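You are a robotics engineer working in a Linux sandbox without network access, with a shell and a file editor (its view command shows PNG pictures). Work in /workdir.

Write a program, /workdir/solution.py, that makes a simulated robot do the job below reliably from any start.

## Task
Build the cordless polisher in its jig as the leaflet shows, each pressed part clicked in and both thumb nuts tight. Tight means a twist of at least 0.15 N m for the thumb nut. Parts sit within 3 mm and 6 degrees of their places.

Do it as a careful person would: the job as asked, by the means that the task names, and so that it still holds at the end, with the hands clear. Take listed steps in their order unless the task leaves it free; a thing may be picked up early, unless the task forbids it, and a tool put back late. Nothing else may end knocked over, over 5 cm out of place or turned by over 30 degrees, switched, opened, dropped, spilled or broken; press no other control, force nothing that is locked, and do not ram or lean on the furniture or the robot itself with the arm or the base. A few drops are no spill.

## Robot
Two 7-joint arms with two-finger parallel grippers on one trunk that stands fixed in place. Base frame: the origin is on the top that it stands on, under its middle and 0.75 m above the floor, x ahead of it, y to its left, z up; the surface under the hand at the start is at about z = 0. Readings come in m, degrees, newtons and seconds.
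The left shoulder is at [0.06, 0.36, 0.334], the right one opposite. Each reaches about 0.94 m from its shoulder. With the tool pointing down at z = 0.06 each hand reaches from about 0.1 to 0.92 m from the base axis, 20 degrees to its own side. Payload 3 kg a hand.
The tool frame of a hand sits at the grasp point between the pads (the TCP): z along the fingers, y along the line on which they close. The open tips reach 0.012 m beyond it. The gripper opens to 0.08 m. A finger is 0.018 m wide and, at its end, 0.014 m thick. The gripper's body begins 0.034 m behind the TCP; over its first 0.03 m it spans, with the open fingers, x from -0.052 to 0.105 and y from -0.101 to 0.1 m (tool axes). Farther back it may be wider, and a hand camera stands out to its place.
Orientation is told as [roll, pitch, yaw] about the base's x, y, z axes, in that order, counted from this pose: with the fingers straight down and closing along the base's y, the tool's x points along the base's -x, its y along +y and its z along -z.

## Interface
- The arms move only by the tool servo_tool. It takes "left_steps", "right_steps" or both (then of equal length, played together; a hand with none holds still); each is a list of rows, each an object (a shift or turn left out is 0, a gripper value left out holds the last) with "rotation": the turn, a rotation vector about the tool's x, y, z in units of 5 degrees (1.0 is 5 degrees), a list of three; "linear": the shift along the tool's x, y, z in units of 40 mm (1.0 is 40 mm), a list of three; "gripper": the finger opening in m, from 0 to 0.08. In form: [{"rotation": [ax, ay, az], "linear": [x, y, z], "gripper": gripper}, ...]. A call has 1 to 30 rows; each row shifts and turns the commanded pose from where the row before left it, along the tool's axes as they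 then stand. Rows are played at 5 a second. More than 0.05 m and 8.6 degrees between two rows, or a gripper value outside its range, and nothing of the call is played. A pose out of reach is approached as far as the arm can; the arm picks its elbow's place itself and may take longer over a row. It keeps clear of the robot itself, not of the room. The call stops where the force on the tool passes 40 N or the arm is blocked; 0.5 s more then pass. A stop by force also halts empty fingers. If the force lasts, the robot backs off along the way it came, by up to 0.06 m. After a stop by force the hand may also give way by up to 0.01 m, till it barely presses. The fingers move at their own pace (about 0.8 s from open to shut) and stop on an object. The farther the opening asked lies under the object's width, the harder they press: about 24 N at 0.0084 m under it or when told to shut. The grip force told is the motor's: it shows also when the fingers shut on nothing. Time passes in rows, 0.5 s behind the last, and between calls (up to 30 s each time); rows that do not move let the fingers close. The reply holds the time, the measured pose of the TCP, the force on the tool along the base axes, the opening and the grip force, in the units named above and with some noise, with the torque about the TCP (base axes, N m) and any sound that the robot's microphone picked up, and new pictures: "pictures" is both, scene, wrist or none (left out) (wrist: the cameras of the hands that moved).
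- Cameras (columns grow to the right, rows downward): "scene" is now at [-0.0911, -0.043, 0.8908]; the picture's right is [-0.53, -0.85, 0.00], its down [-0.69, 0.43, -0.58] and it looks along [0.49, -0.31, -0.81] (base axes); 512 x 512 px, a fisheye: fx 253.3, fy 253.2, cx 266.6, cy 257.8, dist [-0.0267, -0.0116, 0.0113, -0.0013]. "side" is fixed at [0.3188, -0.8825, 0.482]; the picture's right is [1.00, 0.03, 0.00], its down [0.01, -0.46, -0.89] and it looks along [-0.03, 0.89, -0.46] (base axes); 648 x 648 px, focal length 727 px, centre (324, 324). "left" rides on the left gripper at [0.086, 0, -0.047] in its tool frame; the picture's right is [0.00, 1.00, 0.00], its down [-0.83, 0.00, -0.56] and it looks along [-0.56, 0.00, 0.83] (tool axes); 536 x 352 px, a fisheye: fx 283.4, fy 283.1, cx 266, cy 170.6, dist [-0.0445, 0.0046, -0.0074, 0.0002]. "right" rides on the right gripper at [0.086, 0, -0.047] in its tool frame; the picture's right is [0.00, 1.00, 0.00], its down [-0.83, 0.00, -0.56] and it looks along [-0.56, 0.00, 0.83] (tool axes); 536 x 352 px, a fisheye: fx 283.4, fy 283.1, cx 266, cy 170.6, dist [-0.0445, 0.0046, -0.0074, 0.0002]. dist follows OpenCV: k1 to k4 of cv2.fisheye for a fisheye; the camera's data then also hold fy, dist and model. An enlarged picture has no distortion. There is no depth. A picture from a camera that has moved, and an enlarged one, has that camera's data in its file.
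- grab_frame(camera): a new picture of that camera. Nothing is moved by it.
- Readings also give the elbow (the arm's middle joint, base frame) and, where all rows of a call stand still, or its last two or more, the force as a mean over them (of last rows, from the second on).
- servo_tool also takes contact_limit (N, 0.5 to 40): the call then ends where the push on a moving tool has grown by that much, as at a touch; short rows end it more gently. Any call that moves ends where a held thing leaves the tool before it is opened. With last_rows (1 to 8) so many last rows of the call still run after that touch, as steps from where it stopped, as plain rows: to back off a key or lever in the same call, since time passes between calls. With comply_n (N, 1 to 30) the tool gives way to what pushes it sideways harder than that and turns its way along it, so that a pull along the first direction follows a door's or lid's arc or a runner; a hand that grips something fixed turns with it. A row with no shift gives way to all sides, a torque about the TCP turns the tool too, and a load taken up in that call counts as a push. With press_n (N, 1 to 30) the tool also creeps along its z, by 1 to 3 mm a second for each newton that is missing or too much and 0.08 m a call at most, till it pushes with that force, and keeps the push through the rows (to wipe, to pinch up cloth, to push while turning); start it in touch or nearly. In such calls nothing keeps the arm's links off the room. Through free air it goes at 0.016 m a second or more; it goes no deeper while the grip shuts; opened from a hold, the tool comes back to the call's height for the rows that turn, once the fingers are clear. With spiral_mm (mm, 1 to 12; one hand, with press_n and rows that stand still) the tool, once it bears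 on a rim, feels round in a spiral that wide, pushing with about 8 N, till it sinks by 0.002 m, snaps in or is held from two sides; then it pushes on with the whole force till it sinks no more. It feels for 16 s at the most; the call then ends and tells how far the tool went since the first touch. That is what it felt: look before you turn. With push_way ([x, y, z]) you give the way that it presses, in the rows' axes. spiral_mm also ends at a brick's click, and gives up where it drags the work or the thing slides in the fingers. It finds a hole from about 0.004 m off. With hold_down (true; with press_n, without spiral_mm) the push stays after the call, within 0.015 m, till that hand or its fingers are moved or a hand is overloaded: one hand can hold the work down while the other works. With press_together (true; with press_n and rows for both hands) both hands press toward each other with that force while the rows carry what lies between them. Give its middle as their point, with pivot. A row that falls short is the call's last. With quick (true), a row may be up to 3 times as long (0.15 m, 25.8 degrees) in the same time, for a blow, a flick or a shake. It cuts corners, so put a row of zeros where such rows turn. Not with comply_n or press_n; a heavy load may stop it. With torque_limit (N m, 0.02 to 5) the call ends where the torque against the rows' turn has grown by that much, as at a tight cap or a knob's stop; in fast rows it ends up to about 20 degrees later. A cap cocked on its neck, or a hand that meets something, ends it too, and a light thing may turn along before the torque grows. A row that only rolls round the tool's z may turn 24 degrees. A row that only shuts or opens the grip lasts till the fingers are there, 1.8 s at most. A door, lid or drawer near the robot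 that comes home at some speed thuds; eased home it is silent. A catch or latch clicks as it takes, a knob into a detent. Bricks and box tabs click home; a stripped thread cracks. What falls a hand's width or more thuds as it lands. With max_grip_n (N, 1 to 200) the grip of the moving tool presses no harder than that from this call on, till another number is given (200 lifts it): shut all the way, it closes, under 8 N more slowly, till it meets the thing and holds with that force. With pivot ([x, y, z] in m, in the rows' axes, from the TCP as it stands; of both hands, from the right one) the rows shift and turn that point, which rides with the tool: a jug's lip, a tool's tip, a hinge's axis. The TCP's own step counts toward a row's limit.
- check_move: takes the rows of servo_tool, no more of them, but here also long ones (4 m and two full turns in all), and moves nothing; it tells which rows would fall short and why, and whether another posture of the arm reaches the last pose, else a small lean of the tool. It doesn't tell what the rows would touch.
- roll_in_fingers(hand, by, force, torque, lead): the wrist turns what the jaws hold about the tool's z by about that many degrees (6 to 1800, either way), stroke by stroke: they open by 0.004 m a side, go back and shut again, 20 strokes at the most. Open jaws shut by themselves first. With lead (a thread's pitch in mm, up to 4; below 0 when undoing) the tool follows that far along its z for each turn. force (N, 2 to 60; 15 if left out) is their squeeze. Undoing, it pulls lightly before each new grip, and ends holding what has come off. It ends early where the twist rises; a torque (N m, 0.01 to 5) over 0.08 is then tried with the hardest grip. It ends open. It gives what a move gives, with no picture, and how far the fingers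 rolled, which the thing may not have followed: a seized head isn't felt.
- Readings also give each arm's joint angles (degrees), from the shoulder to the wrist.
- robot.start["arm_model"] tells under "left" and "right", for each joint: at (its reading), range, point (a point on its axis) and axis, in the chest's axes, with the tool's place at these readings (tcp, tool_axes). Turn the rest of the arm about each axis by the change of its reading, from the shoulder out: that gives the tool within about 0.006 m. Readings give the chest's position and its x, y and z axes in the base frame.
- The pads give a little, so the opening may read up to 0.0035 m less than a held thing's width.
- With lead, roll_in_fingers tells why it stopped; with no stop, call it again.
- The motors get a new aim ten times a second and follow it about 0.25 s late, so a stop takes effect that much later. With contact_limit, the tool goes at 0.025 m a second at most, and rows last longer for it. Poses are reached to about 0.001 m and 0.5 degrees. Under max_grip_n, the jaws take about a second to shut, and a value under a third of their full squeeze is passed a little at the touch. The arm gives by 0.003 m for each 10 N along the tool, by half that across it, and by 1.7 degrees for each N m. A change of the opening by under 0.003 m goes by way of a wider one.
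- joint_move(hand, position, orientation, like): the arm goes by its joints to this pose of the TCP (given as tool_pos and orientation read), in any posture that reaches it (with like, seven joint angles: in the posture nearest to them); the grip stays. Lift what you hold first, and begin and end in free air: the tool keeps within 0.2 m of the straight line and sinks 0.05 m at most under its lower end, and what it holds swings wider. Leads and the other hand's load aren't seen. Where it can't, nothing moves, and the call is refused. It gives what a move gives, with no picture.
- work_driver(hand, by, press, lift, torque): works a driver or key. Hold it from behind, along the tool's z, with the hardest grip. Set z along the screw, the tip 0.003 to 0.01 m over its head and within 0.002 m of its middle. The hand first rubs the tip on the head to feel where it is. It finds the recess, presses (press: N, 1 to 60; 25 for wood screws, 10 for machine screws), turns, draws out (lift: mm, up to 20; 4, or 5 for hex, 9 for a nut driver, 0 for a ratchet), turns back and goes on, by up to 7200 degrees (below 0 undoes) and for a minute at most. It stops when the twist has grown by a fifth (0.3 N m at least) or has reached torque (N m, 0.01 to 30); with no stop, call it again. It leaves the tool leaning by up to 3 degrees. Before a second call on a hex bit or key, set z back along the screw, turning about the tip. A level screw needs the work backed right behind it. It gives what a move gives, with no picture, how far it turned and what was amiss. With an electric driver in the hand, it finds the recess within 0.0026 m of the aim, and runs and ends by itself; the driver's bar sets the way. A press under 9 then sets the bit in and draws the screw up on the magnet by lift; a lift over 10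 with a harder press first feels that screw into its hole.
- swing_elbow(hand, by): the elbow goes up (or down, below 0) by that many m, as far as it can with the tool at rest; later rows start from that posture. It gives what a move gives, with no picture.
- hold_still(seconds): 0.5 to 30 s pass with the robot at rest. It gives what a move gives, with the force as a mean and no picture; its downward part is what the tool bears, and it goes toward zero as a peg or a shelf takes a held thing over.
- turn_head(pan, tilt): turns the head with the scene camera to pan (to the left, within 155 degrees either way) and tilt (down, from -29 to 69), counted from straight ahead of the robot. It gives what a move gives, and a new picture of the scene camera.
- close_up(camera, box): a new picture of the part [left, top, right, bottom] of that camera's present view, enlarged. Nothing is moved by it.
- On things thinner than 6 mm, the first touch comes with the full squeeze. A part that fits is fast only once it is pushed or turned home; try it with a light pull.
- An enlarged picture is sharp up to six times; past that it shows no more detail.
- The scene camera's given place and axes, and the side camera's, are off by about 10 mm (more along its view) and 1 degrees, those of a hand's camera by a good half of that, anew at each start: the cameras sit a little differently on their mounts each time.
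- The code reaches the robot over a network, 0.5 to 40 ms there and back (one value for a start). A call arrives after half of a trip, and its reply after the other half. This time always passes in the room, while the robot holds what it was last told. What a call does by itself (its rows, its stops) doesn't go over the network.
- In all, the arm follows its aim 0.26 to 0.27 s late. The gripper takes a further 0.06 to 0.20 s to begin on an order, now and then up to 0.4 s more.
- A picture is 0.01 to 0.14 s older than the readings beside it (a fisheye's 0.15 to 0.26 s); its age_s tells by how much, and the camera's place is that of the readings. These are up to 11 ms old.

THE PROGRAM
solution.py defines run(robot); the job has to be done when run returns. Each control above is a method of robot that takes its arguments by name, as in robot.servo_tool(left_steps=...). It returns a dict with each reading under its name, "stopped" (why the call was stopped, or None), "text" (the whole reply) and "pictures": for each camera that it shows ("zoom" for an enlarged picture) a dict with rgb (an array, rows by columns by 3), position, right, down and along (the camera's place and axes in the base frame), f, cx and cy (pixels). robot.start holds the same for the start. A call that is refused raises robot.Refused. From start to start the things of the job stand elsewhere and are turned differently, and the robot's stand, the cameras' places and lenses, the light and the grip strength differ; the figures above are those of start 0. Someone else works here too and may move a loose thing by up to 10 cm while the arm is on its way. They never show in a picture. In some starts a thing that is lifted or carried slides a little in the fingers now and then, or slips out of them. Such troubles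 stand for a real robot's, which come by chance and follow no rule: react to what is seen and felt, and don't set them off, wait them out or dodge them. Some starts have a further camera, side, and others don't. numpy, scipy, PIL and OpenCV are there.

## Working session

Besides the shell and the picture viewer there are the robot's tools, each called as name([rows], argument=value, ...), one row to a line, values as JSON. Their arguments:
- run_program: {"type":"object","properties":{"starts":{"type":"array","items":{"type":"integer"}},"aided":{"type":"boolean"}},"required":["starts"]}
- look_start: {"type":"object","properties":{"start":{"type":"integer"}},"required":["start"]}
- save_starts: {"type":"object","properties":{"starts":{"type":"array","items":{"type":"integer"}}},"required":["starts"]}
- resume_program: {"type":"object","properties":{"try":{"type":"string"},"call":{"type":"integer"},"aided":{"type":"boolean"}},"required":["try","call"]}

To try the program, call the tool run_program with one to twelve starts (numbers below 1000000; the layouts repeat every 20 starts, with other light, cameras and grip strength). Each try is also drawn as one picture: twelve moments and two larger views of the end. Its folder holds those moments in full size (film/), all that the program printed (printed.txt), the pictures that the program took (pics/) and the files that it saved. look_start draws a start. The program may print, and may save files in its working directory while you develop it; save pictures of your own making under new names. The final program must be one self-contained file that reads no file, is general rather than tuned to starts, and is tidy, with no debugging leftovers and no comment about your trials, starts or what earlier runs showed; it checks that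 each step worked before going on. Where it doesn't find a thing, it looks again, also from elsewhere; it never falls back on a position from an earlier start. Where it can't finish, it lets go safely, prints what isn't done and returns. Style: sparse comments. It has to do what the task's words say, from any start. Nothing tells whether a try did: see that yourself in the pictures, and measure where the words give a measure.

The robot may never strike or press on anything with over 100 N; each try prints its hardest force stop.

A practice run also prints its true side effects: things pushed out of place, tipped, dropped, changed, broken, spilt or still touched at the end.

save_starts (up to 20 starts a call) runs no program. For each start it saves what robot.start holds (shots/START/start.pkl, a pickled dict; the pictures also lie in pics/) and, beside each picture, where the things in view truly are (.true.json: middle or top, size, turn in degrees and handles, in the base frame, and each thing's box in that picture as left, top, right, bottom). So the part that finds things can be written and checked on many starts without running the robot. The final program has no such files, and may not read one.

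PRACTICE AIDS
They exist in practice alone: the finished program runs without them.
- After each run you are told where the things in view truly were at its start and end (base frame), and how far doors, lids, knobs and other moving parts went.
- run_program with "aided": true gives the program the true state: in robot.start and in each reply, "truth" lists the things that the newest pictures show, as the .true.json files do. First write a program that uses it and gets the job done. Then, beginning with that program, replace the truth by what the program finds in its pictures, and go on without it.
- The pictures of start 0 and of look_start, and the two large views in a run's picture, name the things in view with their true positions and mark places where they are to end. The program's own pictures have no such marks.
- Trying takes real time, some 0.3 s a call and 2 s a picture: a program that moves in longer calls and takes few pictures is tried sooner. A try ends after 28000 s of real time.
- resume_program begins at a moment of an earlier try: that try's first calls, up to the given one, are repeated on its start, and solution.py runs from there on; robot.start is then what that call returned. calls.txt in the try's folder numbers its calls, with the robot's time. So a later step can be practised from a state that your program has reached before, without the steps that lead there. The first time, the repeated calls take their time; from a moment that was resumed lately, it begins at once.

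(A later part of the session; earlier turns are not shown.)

```bash
cd /workdir/dev; sed -n 520,912p p3_job.py
```

```text
            arm.move(*self.way_to(moved(tool, HOVER * UP)), opening=opening, rest=2)
            seen = T if tilt(T) > 4 else self.inspect(step, T)
            if seen is not None or not first:
                break
        seen = T if seen is None else seen
        tool = seen @ np.linalg.inv(T) @ tool
        above = moved(tool, (min(step.height - step.tip, 14) + 4) * UP)
        if tilt(T) > 4:
            above = at_height(tool, apply(T, bulk(step.kind))[:, 2].max() + hang(tool) + 5)
        above = moved(above, 15 * bool(self.setbacks) * UP)
        arm.move(above, step=25)
        arm.settle(above, within=0.6)
        return seen, tool, poor

    def pick(self, step):
        T, tool, poor = self.approach(step)
        arm = self.arm
        if arm.descend(tool[2, 3], 5, 4) and arm.tool[2, 3] > tool[2, 3] + 2:
            raise Trouble(f'the fingers met something on their way to the {step.name}')
        arm.grip(0)
        self.link.events -= {'left the tool', 'snap'}
        log('   grip', (arm.tool - tool)[:3, 3], 'gap %.1f' % arm.gap, arm.reading('gripper_force'))  #DEV
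        if tumbled(step.kind, T) and arm.gap > 4:
            self.held = np.linalg.inv(arm.tool) @ T
            raise Trouble(f'the {step.name} has to be turned up')
        if not arm.holds(step.width):
            raise Trouble(f'the fingers did not close on the {step.name}')
        upright = flat(levelled(step, T)[:3, 3], arm.angles(arm.tool)[0] - self.placing_turn(step))
        self.held, self.lost = np.linalg.inv(arm.tool) @ upright, None
        self.held[1, 3] = 0
        if not self.setbacks:
            self.homes[step.kind].insert(0, T)
            self.fixtures += [T] * (step.kind == 'spindle')
        if poor and self.setbacks < 7:
            raise Trouble(f'the {step.name} has to be set down and taken afresh')

    def home_for(self, step):
        """The hand's pose that puts the held part on a place which it or another part has left."""
        points, radius = self.obstacles(), min(np.hypot(*bulk(step.kind)[:, :2].T).max(), 30)
        for home in sum(self.homes.values(), self.homes[step.kind]):
            free = spacing(points, home[:3, 3]).min() > radius + 2 or step.kind == 'spindle'
            choice = free and self.plan(step, home)
            if choice:
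                return moved(choice[0], home[:3, 3] - (choice[0] @ self.held)[:3, 3])

    def righting_leans(self, step, load):
        """Ways to let go of a tumbled part, as (cost, lean, best twist, height). Failing all, it is laid ready for another try."""
        now, present = askew(step.kind, tilt(self.arm.tool @ self.held)), 5 * round(self.arm.angles(self.arm.tool)[1] / 5)
        for lean in range(-30, 71, 5):
            tool = hand_pose([0, 0, 0], 0, lean)
            left, drop = askew(step.kind, tilt(tool @ self.held)), max(0, hang(tool) + 1.5 - hang(tool, load))
            z = self.mat + hang(tool, load) + drop
            if left < max(now - 55, 30) and drop < 16:
                yield max(left - max(now - 90, 15), 0) / 2.5 + drop / 2 + abs(lean) / 30, lean, 170 if lean > 10 else 50, z
            elif lean == present:
                yield 25, lean, 30 if self.held[0, 2] > 0 else 180, z

    def righting_pose(self, step):
        """The hand's pose that puts a tumbled part on a free spot of the mat, as upright as the hand can lean it."""
        arm, load = self.arm, apply(self.held, bulk(step.kind))
        points = np.vstack([self.obstacles(), self.beyond(MAT_EDGE)])
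        low, high = np.sort([T[:3, 3] for T in sum(self.homes.values(), [])], 0)[[1, -2]]
        spots = lattice((low + high) / 2, (high - low) / 2 * [1, 1, 0], 14)
        space = np.array([spacing(points, spot).min() for spot in spots]) - np.ptp(load, axis=0).max() / 2
        costs = spacing(spots, arm.tool[:3, 3]) / 100 + np.maximum(0, 35 - space) / 5 + self.whim(len(spots))
        options = [(cost + costs[i] + abs(twist - best) / 50, spots[i], z, arm.side * (arm.bearing(spots[i]) + twist), lean)
                   for (cost, lean, best, z), i, twist in
                   product(self.righting_leans(step, load), np.flatnonzero(space > 4), range(-90, 191, 20))]
        refused = set()
        for _, spot, z, yaw, lean in sorted(options, key=lambda option: option[0]):
            goal, stance = hand_pose(np.r_[spot[:2], z], yaw, lean), (*np.round(spot[:2] / 60), round(yaw / 30), lean // 15)
            if stance not in refused and room_for(goal, arm.gap + 12, around(goal, points), load) > 3:
                if arm.reaches(self.way_to(goal) + [moved(goal, [-5, 0, -3])]):
                    log('   righting', goal[:3, 3], arm.angles(goal)[:2], 'left %.0f' % tilt(goal @ self.held), 'drop %.0f' % (z - self.mat - hang(goal, load)), 'refused', len(refused))  #DEV
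                    return goal
                refused.add(stance)

    def set_down(self, step):
        arm = self.arm
        righting = tumbled(step.kind, arm.tool @ self.held)
        goal = self.righting_pose(step) if righting else self.home_for(step)
        if goal is not None:
            self.carry(step, moved(goal, 20 * UP))
            arm.settle(moved(goal, 20 * UP), within=0.3 + righting)
            arm.descend(max(goal[2, 3] - 8, self.mat + hang(goal) + 1), 4, 3)
            log('   set down', (arm.tool - goal)[:3, 3], arm.reading('force'))  #DEV
            if step.kind == 'spindle' and not righting and arm.tool[2, 3] > goal[2, 3] + 4:
                arm.feel_for_hole()

    # -------------------------------------------------------- putting in

    def check_hold(self, step, trust=0.5):
        """Makes sure that the part is still between the fingers, and follows it if it has slid."""
        if not self.arm.holds(step.width):
            raise Trouble(f'the {step.name} is no longer held properly')
        tag('hold', step.kind, self.held)  #DEV
        view, shape = self.arm.look_between_fingers(), SHAPES[step.kind]

        def seen(drop, pitch, give):
            guess = view.tool @ pose([0, 0, drop], rot('y', pitch)) @ self.held
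            T, support = fit([view], shape, guess, [2, 0.3, 2, 0, give, 0.5 * bool(shape.period)], axes=view.tool[:3, :3])
            return support * min(1, Match(view, shape, T, 0.5).seen / in_view), np.linalg.inv(view.tool) @ T
        in_view = Match(view, shape, view.tool @ self.held, 0.5).seen
        support, held = seen(0, 0, 0)
        log('   hold', round(support, 2), (held - self.held)[:3, 3], DEV.truth(step, view.tool @ self.held))  #DEV
        if support < 0.7:
            slid = max((seen(drop, pitch, 3) for drop in (0, 3, 6, 9) for pitch in (0, -12, 12)), key=lambda s: s[0])
            log('   hold alt', round(slid[0], 2), (slid[1] - self.held)[:3, 3], '%.1f' % tilt(slid[1] @ np.linalg.inv(self.held)))  #DEV
            if slid[0] > support + 0.2:
                support, held = slid
        shift, pitch = (held - self.held)[:3, 3] * [1, 0, 1], tilt(held @ np.linalg.inv(self.held))
        if support > 0.75 and 2 < pitch < 9 and step.kind not in ('nut', 'lid') and not step.offset:
            self.held = pose(self.held[:3, 3] + shift, held[:3, :3])
        elif self.setbacks < 2 and step.kind != 'spindle' and (support < 0.45 or pitch > 4):
            raise Trouble(f'the {step.name} has turned in the fingers')
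        elif support > 0.45 and np.linalg.norm(shift) > 1:
            self.held = moved(self.held, (shift[2] + 0.6 * shift[0]) * UP if shift[2] > 1.5 else trust * shift)

    def aim(self, step):
        """Looks where exactly the part has to go."""
        arm, seat = self.arm, self.seat(step)
        if step.kind == 'lid':
            self.measure_studs()
            return self.seat(step)
        over = self.grasp(step, seat, heading(seat) + self.placing_turn(step), 0)
        arm.move(*self.way_to(at_height(over, self.mat + step.entry + HOVER + step.tip)), rest=2,
                 opening=60 if self.held is None else None)
        if step.pin:
            T = self.find_pin(step.pin, at_height(seat, self.mat), step.entry - 5)
            return seat if T is None else at_height(T, seat[2, 3])
        tag('seat', step.kind, self.housing)  #DEV
        T, support = fit([arm.look(seat[:3, 3], 55)], HOUSING, self.housing, [1, 1, 0, 0, 0, 0.1], (1.5, 1.2, 0.8, 0.5, 0.5))
        log('   housing', round(support, 2), desc(T))  #DEV
        if support > 0.22:
            self.housing = T
        return self.seat(step)

    def holding_at(self, step, seat, height, shift=(0, 0)):
        """The hand's pose with the held part at a height over the mat, in line with its seat."""
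        return at_height(seat, self.mat) @ flat([*shift, height]) @ np.linalg.inv(self.held)

    def load_height(self):
        return (self.arm.tool @ self.held)[2, 3] - self.mat

    def lower(self, step, height, limit, pace=1.5):
        """Lowers the held part to a height, fingers permitting. True if it met something on the way."""
        height = max(height, RIM_Z + 0.8 - step.tip)
        return self.arm.descend(self.arm.tool[2, 3] + height - self.load_height(), limit, pace)

    def ease(self, step):
        """Lets a wide part slide in the fingers when its catch snatches it."""
        if step.kind in ('plate', 'pad'):
            self.arm.grip(self.arm.gap - 3.6)
            log('   eased', self.arm.gap, self.arm.reading('gripper_force'))  #DEV

    def enter(self, step, seat, trust):
        """Starts the held part into its pocket or onto its pin."""
        arm = self.arm
        self.carry(step, self.holding_at(step, seat, step.entry + 13))
        self.check_hold(step, trust)
        self.ease(step)
        ends = apply(self.held, [[u, 0, 0] for u in ((110, -124) if step.kind == 'lid' else (0,))])

        def blocked(limit):
            met = self.lower(step, step.entry - 4, limit)
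            log('   entry %.1f' % (self.load_height() - step.entry), limit, met, arm.reading('force'))  #DEV
            return met and self.load_height() > step.entry - 1.5
        # A part that is held off its middle would turn in the fingers if it were pushed or dragged round.
        for shift in ((0, 0), (-1, 0), (1, 0), (0, 0.9), (0, -0.9)) if step.offset else ((0, 0),):
            above = self.holding_at(step, seat, step.entry + 4, shift)
            arm.rise(above[2, 3])
            arm.move(above, step=10)
            arm.settle(above, ends)
            if not blocked(4) or not step.offset and not blocked(8):
                return
        if not step.offset:
            arm.feel_for_hole()
        if self.load_height() > step.entry - 1.8:
            raise Missed(f'the {step.name} did not go in')

    def push_home(self, step):
        for tries_left in (2, 1, 0):
            self.lower(step, step.seat + 4, 6, 3)
            self.lower(step, step.seat - 2.5, 8)
            log('   seat %.1f' % (self.load_height() - step.seat), self.arm.reading('force'))  #DEV
            if self.load_height() < step.seat + 5 or step.clicks and 'snap' in self.link.events:
                break
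            if not tries_left or step.offset:
                raise Missed(f'the {step.name} stuck on its way in')
            self.arm.feel_for_hole()
        if step.clicks and 'snap' not in self.link.events:
            self.lower(step, step.seat - (6 if step.kind in ('plate', 'pad') else 2.5), 16)
            log('   seat harder %.1f' % (self.load_height() - step.seat), self.arm.reading('force'))  #DEV

    def insert(self, step, seat, trust=0.5):
        """Puts the held part in as far as the fingers can take it."""
        self.enter(step, seat, trust)
        if step.kind != 'nut':
            self.push_home(step)

    def release(self, step):
        self.held = None
        self.arm.grip(step.width + 9)
        self.arm.rise(self.mat + step.seat + step.height + TIP + 12, gently=10)

    def tamp(self, step, limits=(8, 14, 22)):
        """Presses a part home with the fingertips. Gives how high it then stands over its seat."""
        opening = 11 if step.kind in ('bush', 'ring') else 0
        arm, top = self.arm, apply(self.seat(step), [70 * (step.kind == 'lid'), 0, step.height + TIP])
        along = heading(self.housing)
        goal = hand_pose(top + 12 * UP, along + 90 * round((arm.angles(arm.tool)[0] - along) / 90))
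        if near(arm.tool, goal) and arm.tool[2, 3] < goal[2, 3] + 10:
            arm.move(goal, opening=opening, rest=3)
        else:
            arm.move(*self.way_to(goal), opening=opening)
        arm.settle(goal, within=0.8)
        for limit in limits:
            arm.descend(top[2] - 6, limit)
            proud = arm.tool[2, 3] - top[2]
            log('   tamp', step.kind, limit, '%.1f' % proud, arm.reading('force'))  #DEV
            if proud < 0.8:
                break
        arm.rise(goal[2, 3])
        return proud

    def looks_placed(self, step):
        arm, seat = self.arm, self.seat(step)
        goal = moved(arm.tool, seat[:3, 3] + (step.height + HOVER) * UP - arm.tool[:3, 3])
        arm.move(*self.way_to(goal), opening=60, rest=2)
        tag('placed', step.kind, seat)  #DEV
        view, shape = self.look_at(step, seat), SHAPES[step.kind]
        T, support = fit([view], shape, seat, [1, 1, 0, 0, 0, 0.5 * bool(shape.period)])
        log('   placed', round(support, 2), (T - seat)[:2, 3], '%.2f' % wrap(heading(T) - heading(seat)), 'app %.2f' % appearance(view, step.kind, T), DEV.truth(step, seat))  #DEV
        return support * appearance(view, step.kind, T) > 0.5 and np.linalg.norm((T - seat)[:3, 3]) < 2.8

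    # -------------------------------------------------------- thumb nuts

    def stroke_start(self, step):
        arm = self.arm
        return arm.side * arm.bearing(self.seat(step)[:3, 3]) + (190 if arm.side > 0 else 100)

    def regrip(self, step, stud, yaw, tip, opening):
        """Lets go of the nut, turns back clear of the stems beside it and takes hold again."""
        arm = self.arm
        back = yaw - arm.angles(arm.tool)[0]
        arm.play([{'gripper': (step.width + 6.5) / 1000}, {}] + arm.plumb(arm.tool[2, 3] - self.mat - 62, 10) + roll(-back))
        goal = hand_pose(np.r_[stud, self.mat + tip + TIP], yaw)
        arm.play(arm.rows([goal]) + [{}, {'gripper': opening / 1000}])

    def screw(self, step, stud):
        """Runs down and tightens the nut that the fingers hold on its stud."""
        arm, start = self.arm, self.stroke_start(step)
        self.held = None
        arm.play([{}] * 4, press_n=4, comply_n=2)
        for torque in (0.22, 0.22, 0.18):
            for stroke in range(10):
                if stroke:
                    self.regrip(step, stud, start, 42, step.width - 5)
                stopped = arm.play(roll(280, 0.8 if stroke else 1.2), torque_limit=0.1)
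                log('   stroke', stroke, stopped, arm.tool[:3, 3], round(arm.angles(arm.tool)[0]), 'gap %.1f' % arm.gap, arm.reading('gripper_force'))  #DEV
                if not arm.holds(step.width):
                    raise Trouble(f'the {step.name} is not between the fingers')
                if stopped:
                    break
            self.regrip(step, stud, heading(self.arm.outward(self.housing)) + 30, 39.5, 0)
            reply = self.link('roll_in_fingers', hand=arm.hand, by=120, force=24, torque=torque, lead=1.0)
            log('   roll', [l for l in reply['text'].splitlines() if 'rolled' in l or 'stopped' in l])  #DEV
            if 'rose to the torque' in reply['text']:
                return
            self.regrip(step, stud, start, 42, step.width - 5)
        raise Trouble(f'the {step.name} did not get tight')

    def take_on_stud(self, step, T):
        goal = hand_pose(T[:3, 3] + (step.tip + 2 + TIP) * UP, self.stroke_start(step))
        self.arm.move(*self.way_to(moved(goal, 15 * UP)), opening=step.width + 7)
        self.arm.settle(moved(goal, 15 * UP))
        self.arm.descend(goal[2, 3], 5, 4)
        self.arm.grip(step.width - 5)

    # -------------------------------------------------------- the steps

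    def secure(self, always=False):
        """Presses every stack of clicked parts again for as long as one of them is heard to pop loose."""
        stacks = [[step for step in self.done if step.u == u and step.clicks] for u in (SPINDLE_U, 0, -27)]
        for _ in range(4):
            if not self.link.noticed('pop') and not always:
                return
            always = False
            for stack in filter(None, stacks):
                if stack[-1].kind != 'plate' and self.tamp(stack[-1], (10, 20)) > 2.5:
                    raise Trouble(f'the {stack[-1].name} stands too high')
        raise Trouble('a pressed part keeps coming loose')

    def on_seat(self, step, T):
        seat = self.seat(step)
        turned = abs(wrap(heading(aligned(step.kind, T, seat)) - heading(seat)))
        return np.hypot(*(T - seat)[:2, 3]) < 3 and tilt(T) < 10 and turned < 4 and T[2, 3] < self.mat + step.entry - 0.5

    def is_home(self, step, proud):
        """Whether a part that was let go at this height over its seat is home. In doubt it is pressed and felt."""
        clicked = not step.clicks or 'snap' in self.link.events
        if step.kind == 'plate':  # fingertips on top of it can jam it, so it is only ever pushed by its rim
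            return proud < (2.5 if clicked else 1.2) and (self.looks_placed(step) or self.setbacks > 0)
        return clicked and proud < 1.2 and self.looks_placed(step) or abs(self.tamp(step)) < 2

    def build(self, step):
        T = self.locate(step)
        self.use(self.arms_for(T[:3, 3])[0])
        if not self.on_seat(step, T) or step is self.stuck and step.kind not in ('nut', 'plate'):
            seat = self.aim(step)
            self.pick(step)
            try:
                self.insert(step, seat)
            except Missed:
                log('   MISSED')  #DEV
                self.arm.rise(self.safe_height(), gently=30)
                seat = self.aim(step)
                self.insert(step, seat, trust=1)
        elif step.kind == 'plate':
            seat = T
            self.pick(step)
            self.ease(step)
            self.push_home(step)
        else:
            seat = T
            self.forget(T)
            if step.kind == 'nut':
                self.take_on_stud(step, T)
        self.lost, proud = seat[:3, 3], np.inf
        if step.kind == 'nut':
            self.screw(step, seat[:2, 3])
            proud = 0
        elif self.held is not None:
            proud = self.load_height() - step.seat
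        if proud < np.inf:
            self.release(step)
        if not self.is_home(step, proud):
            self.stuck = step
            raise Trouble(f'the {step.name} is not in its place')
        self.lost = None
        self.done.append(step)

    def recover(self, step):
        """Frees the hand; a part that it still holds is set down. Notes where the part is to be looked for."""
        arm = self.arm
        if self.held is not None:
            try:
                if arm.gap > 3 and arm.reading('gripper_force') > 3 and not self.link.events & {'left the tool', 'snap'}:
                    self.set_down(step)
            except Trouble as trouble:
                print(f'{step.name}: {trouble}')
            self.held, self.lost = None, (arm.tool @ self.held)[:3, 3]
        if arm.gap > 2:
            arm.grip(max(arm.gap + 6, step.width + 9))
        arm.rise(self.safe_height(), gently=20)

    def run(self):
        if not DEV.restore(self):  #DEV
          self.begin()
        for step in STEPS:
            if step in self.done: continue  #DEV
            DEV.save(self, step)  #DEV
            self.setbacks = 0
            while step not in self.done:
                try:
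                    self.build(step)
                except Trouble as trouble:
                    print(f'{step.name}: {trouble}')
                    log('TROUBLE', trouble)  #DEV
                    self.recover(step)
                    self.setbacks += 5 if isinstance(trouble, Lost) else 1
                    if self.setbacks > 9:
                        raise
            self.secure(always=step is STEPS[-1])
            DEV.after(self, step)  #DEV


def roll(angle, lead=0.0):
    """Rows that turn the tool clockwise about its own axis while it advances by `lead`."""
    count = int(np.ceil(abs(angle) / 23.9))
    return [{'rotation': [0, 0, angle / count / 5], 'linear': [0, 0, lead / count / 40]} for _ in range(count)]


def run(robot):
    job = Job(robot)
    try:
        job.run()
    except Exception as trouble:
        log(__import__('traceback').format_exc())  #DEV
        print('Stopped:', trouble)
        print('Not done:', ', '.join(step.name for step in STEPS if step not in job.done))
    if job.arm:
        job.arm.rise(250)
```

```bash
cd /workdir/dev; sed -n 1,400p p1_vision.py
```

```text
"""Builds the cordless polisher. Lengths are in mm and angles in degrees, in the base frame."""
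import time
from bisect import bisect
from dataclasses import dataclass
from itertools import islice, permutations, product

import cv2
import numpy as np
from scipy.spatial.transform import Rotation as Rot

UP = np.array([0.0, 0.0, 1.0])
DOWN = np.diag([-1.0, 1.0, -1.0])
CAMERA_AT = np.array([86.0, 0.0, -47.0])
CAMERA_AXES = np.array([[0, 1, 0], [-0.8262, 0, -0.5633], [-0.5633, 0, 0.8262]]).T


# ---------------------------------------------------------------- geometry

def rot(axes, angles):
    return Rot.from_euler(axes, angles, degrees=True).as_matrix()


def pose(position, axes=np.eye(3)):
    T = np.eye(4)
    T[:3, :3], T[:3, 3] = axes, position
    return T


def flat(position, yaw=0.0):
    return pose(position, rot('z', yaw))


def apply(T, points):
    return np.asarray(points, float) @ T[:3, :3].T + T[:3, 3]


def moved(T, shift):
    return pose(T[:3, 3] + shift, T[:3, :3])


def at_height(T, z):
    return moved(T, (z - T[2, 3]) * UP)


def tilt(T):
    return np.degrees(np.arccos(np.clip(T[2, 2], -1, 1)))


def heading(T):
    return np.degrees(np.arctan2(T[1, 0], T[0, 0]))


def spacing(points, place):
    """Distances as seen from above."""
    return np.hypot(*(points - place)[..., :2].T)


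def nudged(T, x, axes=np.eye(3)):
    turn = Rot.from_rotvec(axes @ np.radians(x[3:6])).as_matrix()
    return pose(T[:3, 3] + axes @ x[:3], turn @ T[:3, :3])


def wrap(angle, period=360):
    return (angle + period / 2) % period - period / 2


def outline(length, width, corner, z, u=0.0):
    """A rounded rectangle, counter-clockwise."""
    a = np.radians(np.linspace(0, 90, 13) + np.arange(0, 360, 90)[:, None])
    mid = np.array([[1, 1], [-1, 1], [-1, -1], [1, -1]]) * [length / 2 - corner, width / 2 - corner]
    x, y = mid[:, :1] + corner * np.cos(a), mid[:, 1:] + corner * np.sin(a)
    return np.c_[x.ravel() + u, y.ravel(), np.full(a.size, float(z))]


def circle(radius, z, u=0.0):
    return outline(2 * radius, 2 * radius, radius, z, u)


def lathe(*profile, u=0.0):
    return np.vstack([circle(r, z, u) for r, z in profile])


def block(length, width, height, corner, fillet):
    levels = [(fillet, 0), (0.3 * fillet, 0.3 * fillet), (0, fillet)]
    levels += [(inset, height - z) for inset, z in levels]
    return np.vstack([outline(length - 2 * i, width - 2 * i, max(corner - i, 0.01), z) for i, z in levels])


def trace(loop, step=None, count=None, measure=None):
    """Evenly spaced points and directions along a closed line."""
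    measure = loop if measure is None else measure
    lengths = np.linalg.norm(np.roll(measure, -1, 0) - measure, axis=1)
    ends = np.cumsum(lengths)
    count = count or max(20, int(ends[-1] / step))
    at = (np.arange(count) + 0.5) * ends[-1] / count
    i = np.searchsorted(ends, at)
    side = (np.roll(loop, -1, 0) - loop)[i]
    points = loop[i] + side * (1 - (ends[i] - at) / lengths[i])[:, None]
    return np.c_[points, side / np.linalg.norm(side, axis=1)[:, None]]


def fill(length, width, z, u=0.0, step=2.0):
    x, y = (np.linspace(-s / 2, s / 2, int(s / step) + 2) for s in (length, width))
    return np.array([[a + u, b, z] for a in x for b in y])


def within(corners, points):
    """Which points lie inside a convex polygon."""
    sides, to = np.roll(corners, -1, 0) - corners, points[:, None] - corners
    return (sides[:, 0] * to[..., 1] > sides[:, 1] * to[..., 0]).all(1)


def band(inner, outer, z):
    return np.vstack([trace(circle(r, z), count=24)[:, :3] for r in np.linspace(inner, outer, 3)])


# ---------------------------------------------------------------- what things look like

class Shape:
    """Convex solids give silhouettes, lines are sharp edges, rims and face serve the coarse search."""

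    def __init__(self, solids=(), lines=(), rims=(), face=None, colour=None, period=0, reversible=False, tint=None,
                 pin=False, gear=None):
        self.solids, self.face, self.colour, self.period, self.tint = solids, face, colour, period, tint
        self.reversible, self.pin, self.gear = reversible, pin, gear
        self.height = max((solid[:, 2].max() for solid in solids), default=0)
        if reversible:
            lines = [*lines, *(line * [1, 1, 0] for line in lines)]
        step = 3.0 if tint is not None else 1.5
        self.lines = np.vstack([trace(line, step) for line in lines] + [np.zeros((0, 6))])
        self.rims = [trace(rim, 1.0) for rim in rims]

    @property
    def heart(self):
        """The face, sunk into the solid that bears it: it has the part's colour from whichever side it is seen."""
        solid = min(self.solids, key=lambda solid: abs(solid[:, 2].max() - self.face[0, 2]))
        return self.face - np.ptp(solid[:, 2]) / 2 * UP

    def edges(self, view, T):
        """Points and directions of the edges that a camera sees. Lines at height 0 are on the underside."""
        eye, z = (view.camera - T)[:3, 3] @ T[:3, 2], self.lines[:, 2]
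        found, hulls = [self.lines[np.where(z > 0, eye > z, eye < 0)]], []
        for solid in sorted(self.solids, key=lambda solid: abs(np.clip(eye, solid[0, 2], solid[:, 2].max()) - eye)):
            uv = view.project(apply(T, solid))
            hull = cv2.convexHull(uv.astype(np.float32), returnPoints=False)[:, 0]
            count = int(np.clip(np.ptp(solid, axis=0).sum() * 1.3, 40, 200))
            edges = trace(solid[hull], count=count, measure=uv[hull])
            for corners, level in hulls:
                if abs(level - solid[0, 2]) > 1:
                    edges = edges[~within(corners, view.project(apply(T, edges[:, :3])))]
            hulls.append((uv[hull], solid[0, 2]))
            if solid is not self.gear:
                found.append(edges[edges[:, 2] > solid[0, 2] + 0.1] if self.pin else edges)
        return np.vstack(found)


POCKETS = {'motor': (63, 44, 28), 'speed': (0, 18, 36), 'switch': (-27, 16, 24), 'battery': (-78, 68, 38)}
SPINDLE_U, STUD_US = 110.0, (31.0, -124.0)
HOLES = [(SPINDLE_U, 4.6), (STUD_US[0], 3.45), (0.0, 3.45), (-27.0, 3.45), (STUD_US[1], 3.45)]
RIM_Z, FLOOR_Z, LID_Z, STUD_Z = 13.0, 4.0, 37.0, 47.1


def housing_shape():
    """The wall tops of the lower shell; each line has its brighter side on the left."""
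    lines = [outline(274.4, 56.4, 13, RIM_Z), outline(267.6, 49.3, 9, RIM_Z - 0.3)[::-1],
             circle(16.5, 10, SPINDLE_U), circle(13.25, 10, SPINDLE_U)[::-1]]
    for u, length, width in POCKETS.values():
        lines += [outline(length + 5.7, width + 5.7, 0.1, 11, u),
                  outline(length + 0.85, width + 0.85, 0.1, 11, u)[::-1]]
    return Shape(lines=lines, period=360, tint=np.array([1.0, 0.0, -0.4]))


def can(radius, start, end):
    """A lying cylinder with flats above and below."""
    a = np.radians(np.arange(0, 360, 7.5))
    return np.vstack([np.c_[a * 0 + u, radius * np.cos(a), np.clip(11 + radius * np.sin(a), 0.2, 21.8)]
                      for u in (start, end)])


def rod(radius, bottom, top, end_radius, chamfer):
    return lathe((radius, bottom), (radius, top - chamfer), (end_radius, top))


def pin_shape(radius, bottom, top, end_radius, chamfer):
    return Shape([rod(radius, bottom, top, end_radius, chamfer)], [circle(end_radius, top)], pin=True)


HOUSING = housing_shape()
SPINDLE_PIN = pin_shape(4, 50, 62.3, 2.45, 1.3)
STUD_PIN = pin_shape(3, 38, STUD_Z, 1.95, 2)
STEM_PIN = pin_shape(2.8, 38, 47, 2.1, 0.7)
PLATE_PIN = Shape([lathe((24.9, 65), (24.9, 71.2)), rod(3.9, 71, 77, 2.9, 1)])
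GEAR, PINION = lathe((13.4, 11), (13.4, 15.9)), can(3.4, 24, 31.8)
HOLE = Shape(rims=[circle(3.7, 24)], face=band(0.5, 2.2, 24), colour='black')
SHAPES = {
    'bearing': Shape([lathe((13, 0), (13, 11.1))], [circle(r, 11.1) for r in (11, 8.7, 6.85)],
                     [circle(r, 11) for r in (13, 11, 8.8, 6.9)], band(7.5, 12.5, 11), 'grey', reversible=True),
    'spindle': Shape([rod(4, 15.9, 58, 2.45, 1.3), GEAR, lathe((5.5, 0), (6.5, 1), (6.5, 11))], [circle(2.45, 58)],
                     [circle(12.6, 16), circle(3.8, 57.5)], band(6, 11, 16), 'brass', gear=GEAR),
    'bush': Shape([lathe((9, 0), (9, 11.8))], [circle(4.35, 11.8), circle(9, 11.8)], [circle(9, 12), circle(4.4, 12)],
                  band(5.3, 8.2, 12), 'white', reversible=True),
    'motor': Shape([can(13.9, -21.7, 21.6), can(13.75, -21.7, -15.5), PINION], [outline(37.1, 19.6, 0.1, 21.8, 3.05)],
                   [outline(37.1, 19.6, 0.1, 21.8, 3.05), outline(6.2, 19, 0.1, 21.8, -18.6)],
                   fill(2.5, 13, 21.8, -18.8), 'black', 360, reversible=True, gear=PINION),
    'switch': Shape([block(15.9, 23.8, 19.9, 1, 0.85), rod(2.8, 20, 43, 2.1, 0.7)], [], [outline(16, 24, 0.8, 19.7)],
                    fill(13, 21, 20), 'black', 180),
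    'speed': Shape([block(17.9, 35.8, 22, 1.1, 1), rod(2.8, 22, 43, 2.1, 0.7)], [], [outline(18, 36, 0.8, 21.7)],
                   fill(15, 33, 22), 'green', 180),
    'battery': Shape([block(67.6, 37.7, 19.8, 2.9, 2.1)], [], [outline(67.2, 37.2, 2.5, 19.2)],
                     fill(64, 34, 20, step=4), 'blue', 180, reversible=True),
    'lid': Shape([block(274, 56, 24, 12.7, 0.5)], [circle(r, 24, u) for u, r in HOLES], [],
                 fill(250, 44, 24, step=10), 'black', 360),
    'nut': Shape([rod(9.75, 0, 12.1, 9.25, 0.5)], [circle(3.3, 12.1)], [circle(9.5, 12), circle(3.2, 12)],
                 band(4.2, 8.5, 12), 'brass', reversible=True),
    'button': Shape([rod(8.4, 0.3, 12.4, 6.8, 1.5)], [circle(6.8, 12.4), circle(3.2, 0), circle(8.4, 0)],
                    [circle(8.2, 11)], band(1.5, 6.2, 12), 'red'),
    'wheel': Shape([rod(8, 0.2, 11, 7.05, 2.1)], [circle(3.2, 0)], [circle(7.5, 10.5)], band(1.5, 6, 11), 'yellow'),
    'ring': Shape([lathe((16, 0), (16, 12))], [circle(4.3, 12), circle(16, 12)], [circle(16, 12), circle(4.3, 12)],
                  band(6, 14.5, 12), 'grey', reversible=True),
    'plate': Shape([lathe((24.9, 15.1), (24.9, 21.2)), rod(3.9, 21, 27, 2.9, 1), lathe((11, 0), (11, 15))],
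                   [circle(4.3, 0)], [circle(25, 21)], band(8, 23, 21), 'blue'),
    'pad': Shape([lathe((25.5, 0), (25.5, 8), (27.9, 18.5), (25.1, 22.3))],
                 [circle(25.1, 22.3), circle(4.3, 0), circle(25.5, 0)], [circle(27.5, 19)], band(5, 24, 22), 'yellow'),
}
HUES = {'red': (0, 14), 'orange': (21, 10), 'brass': (43, 15), 'yellow': (50, 12), 'green': (125, 35),
        'blue': (220, 25)}


def likeness(rgb, colour):
    """How well colours (1 = the mat) match a named colour, from 0 to 1."""
    hue, saturation, value = np.moveaxis(cv2.cvtColor(rgb.astype(np.float32), cv2.COLOR_RGB2HSV), -1, 0)
    if colour in HUES:
        middle, spread = HUES[colour]
        glare = np.clip((value - 1.25) / 0.15, 0, 1) * (saturation < 0.3)
        tinted = np.clip((saturation - 0.12) / 0.25, 0, 1) * np.clip(2 - abs(wrap(hue - middle)) / spread * 1.3, 0, 1)
        return np.maximum(tinted, 0.45 * glare * (colour == 'brass'))
    plain = np.clip((0.42 - saturation * np.minimum(1, value / 0.4)) / 0.2, 0, 1)
    if colour == 'black':
        return plain * np.clip((0.85 - value) / 0.3, 0, 1)
    return plain * np.clip((value - 0.6) / 0.4, 0, 1) if colour == 'white' else plain


# ---------------------------------------------------------------- pictures

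def sample(image, uv):
    uv = np.clip(uv, -5, 5000).astype(np.float32)
    return cv2.remap(image, uv[..., 0], uv[..., 1], cv2.INTER_LINEAR, borderMode=cv2.BORDER_REPLICATE)


def to_pixels(lens, d):
    x, y, z = d[..., 0], d[..., 1], d[..., 2]
    if lens.get('model') == 'fisheye':
        r = np.hypot(x, y) + 1e-9
        t = np.arctan2(r, z)
        scale = t * (1 + sum(k * t ** (2 * i + 2) for i, k in enumerate(lens['dist']))) / r
    else:
        scale = 1 / np.maximum(z, 1.0)
    return np.stack([lens['cx'] + lens['f'] * scale * x, lens['cy'] + lens.get('fy', lens['f']) * scale * y], -1)


class View:
    """A picture with its camera. `mount` corrects the camera's place and axes, `white` is the mat's colour."""

    def __init__(self, picture, tcp=None, mount=np.zeros(6), white=None):
        self.lens = picture
        axes = Rot.from_matrix(np.stack([picture[k] for k in ('right', 'down', 'along')], 1)).as_matrix()
        self.tool = None if tcp is None else pose(tcp, axes @ CAMERA_AXES.T)
        self.given = pose(np.array(picture['position']) * 1000 if tcp is None else apply(self.tool, CAMERA_AT), axes)
        self.remount(mount)
        self.white = white
        self.image = cv2.GaussianBlur(np.sqrt(picture['rgb'].astype(np.float32) / 255), (0, 0), 1.0)
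        self.noise = float(np.median(np.linalg.norm(np.diff(self.image, axis=1), axis=2)))

    def remount(self, mount):
        self.camera = nudged(self.given, mount, self.given[:3, :3])

    def project(self, points):
        return to_pixels(self.lens, (points - self.camera[:3, 3]) @ self.camera[:3, :3])

    def holds(self, uv, margin=2):
        return ((uv > margin) & (uv < np.array(self.image.shape[1::-1]) - 1 - margin)).all(-1)

    def scale(self, point):
        return self.lens['f'] / max((point - self.camera[:3, 3]) @ self.camera[:3, 2], 20)

    def colours(self, points):
        uv = self.project(points)
        uv = uv[self.holds(uv)]
        return sample(self.image, uv[None])[0] ** 2 if len(uv) else np.zeros((0, 3))

    def share(self, points, colour):
        rgb = self.colours(points)
        return float(likeness(rgb[None] / self.white, colour).mean()) if len(rgb) else 0.0

    def plan(self, corner, size, z, density):
        """The picture laid flat on the plane at height z, and where it has data."""
        x, y = np.meshgrid(corner[0] + np.arange(size) / density, corner[1] + np.arange(size) / density)
        uv = self.project(np.stack([x, y, np.full_like(x, z)], -1))
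        blur = 0.4 * self.scale(np.r_[corner + size / density / 2, z]) / density
        image = cv2.GaussianBlur(self.image, (0, 0), min(blur, 4)) if blur > 1 else self.image
        return sample(image, uv), self.holds(uv).astype(np.float32)


# ---------------------------------------------------------------- fitting shapes to edges

class Match:
    """For each edge point of a shape, the nearest picture edge across it."""

    def __init__(self, view, shape, T, reach):
        edges = shape.edges(view, T)
        self.view, self.scale = view, view.scale(T[:3, 3] + 10 * T[:3, 2])
        reach = max(reach * self.scale, 2.0)
        uv = view.project(apply(T, edges[:, :3]))
        inside = view.holds(uv, reach + 2)
        self.seen = inside.mean()
        self.points, uv = edges[inside, :3], uv[inside]
        along = view.project(apply(T, self.points + 0.1 * edges[inside, 3:])) - uv
        along /= np.linalg.norm(along, axis=1, keepdims=True) + 1e-12
        self.normal = along[:, ::-1] * [1, -1]
        self.target, self.weight = uv, np.zeros(len(uv))
        if not len(uv):
            return
        s = np.arange(-np.ceil(reach) - 1, np.ceil(reach) + 1.01, 0.5)
        line = uv[:, None] + s[None, :, None] * self.normal[:, None]
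        strip = sum(sample(view.image, line + k * along[:, None]) for k in (-2, 0, 2)) / 3
        slope, s = strip[:, 2:] - strip[:, :-2], s[1:-1]
        slope = np.linalg.norm(slope, axis=2) if shape.tint is None else slope @ shape.tint
        a, b, c = slope[:, :-2], slope[:, 1:-1], slope[:, 2:]
        merit = ((b >= a) & (b > c)) * np.sqrt(np.maximum(b, 0)) * np.exp(-0.5 * (s[1:-1] / (0.6 * reach)) ** 2)
        best = np.arange(len(uv)), merit.argmax(1)
        a, b, c = a[best], b[best], c[best]
        shift = s[1:-1][best[1]] + 0.25 * (a - c) / np.minimum(a - 2 * b + c, -1e-9)
        self.weight = (merit[best] > 0) * np.clip(b / (2 * view.noise + 0.003) - 0.7, 0, 1)
        self.target = uv + np.where(self.weight > 0, shift, 0)[:, None] * self.normal

    def errors(self, T):
        """Distances from the edges, in units of what a good fit may leave."""
        off = ((self.view.project(apply(T, self.points)) - self.target) * self.normal).sum(1)
        return off / np.hypot(0.5, 0.12 * self.scale)

    def fit(self):
        return self.weight.sum() / max(len(self.weight), 1) * self.seen

    def support(self, T):
        return self.weight * np.clip(2.5 - abs(self.errors(T)), 0, 1)


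def solve(errors, weights, x, spread, soft):
    """A few robust Gauss-Newton steps; `spread` is how far each parameter is expected to lie from zero."""
    free = np.flatnonzero(spread)
    prior = np.diag(1.0 / np.asarray(spread, float)[free] ** 2)
    x = x.copy()
    for _ in range(3):
        e = errors(x)
        J = np.stack([(errors(x + 0.01 * np.eye(len(x))[i]) - e) / 0.01 for i in free], 1)
        w = weights / (1 + (e / soft) ** 2)
        x[free] -= np.linalg.solve(J.T @ (J * w[:, None]) + prior, J.T @ (w * e) + prior @ x[free])
    return x


def fit(views, shape, T, spread, reaches=(2.5, 1.8, 1.2, 0.8, 0.5, 0.5), axes=np.eye(3)):
    """Moves a shape onto the edges in the views. Gives its pose and the share of its edges that were found."""
    x = np.zeros(6)
    for reach in reaches:
        matches = [Match(view, shape, nudged(T, x, axes), reach) for view in views]
        if max(m.seen for m in matches) < 0.15:
            return T, 0.0
        x = solve(lambda x: np.concatenate([m.errors(nudged(T, x, axes)) for m in matches]),
                  np.concatenate([m.weight for m in matches]), x, spread, 1 + 2 * (reach - 0.5))
    T = nudged(T, x, axes)
    return T, float(np.concatenate([m.support(T) for m in matches]).mean())


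def calibrate(views, poses, z=None):
    """Finds a hand camera's mount together with the housing, from the housing's pose in each single view."""
    T = flat(np.mean([p[:3, 3] for p in poses], 0), heading(poses[0]))
    T[2, 3] = T[2, 3] if z is None else z
    x, spread = np.zeros(12), [6, 6, 6, 0.8, 0.8, 0.8, 50, 50, 8 * (z is None), 0, 0, 20]
    for view in views:
        view.remount(x[:6])
    for reach in (0.8, 1.5, 1.0, 0.7, 0.5, 0.5):
        matches = [Match(view, HOUSING, p, reach) for view, p in zip(views, poses)]

        def errors(x):
            for view in views:
                view.remount(x[:6])
            return np.concatenate([m.errors(nudged(T, x[6:])) for m in matches])
        for soft in (1000, 5, 1) if not x.any() else (1,):
            x = solve(errors, np.concatenate([m.weight for m in matches]), x, spread, soft)
        errors(x)
        poses = [nudged(T, x[6:])] * len(views)
    return x[:6], poses[0], [float(m.support(poses[0]).mean()) for m in matches]


# ---------------------------------------------------------------- searching

def stamp(offsets, values, half):
    kernel = np.zeros((2 * half + 1, 2 * half + 1), np.float32)
    i, j = np.round(offsets).astype(int).T + half
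    np.add.at(kernel, (j, i), values)
```

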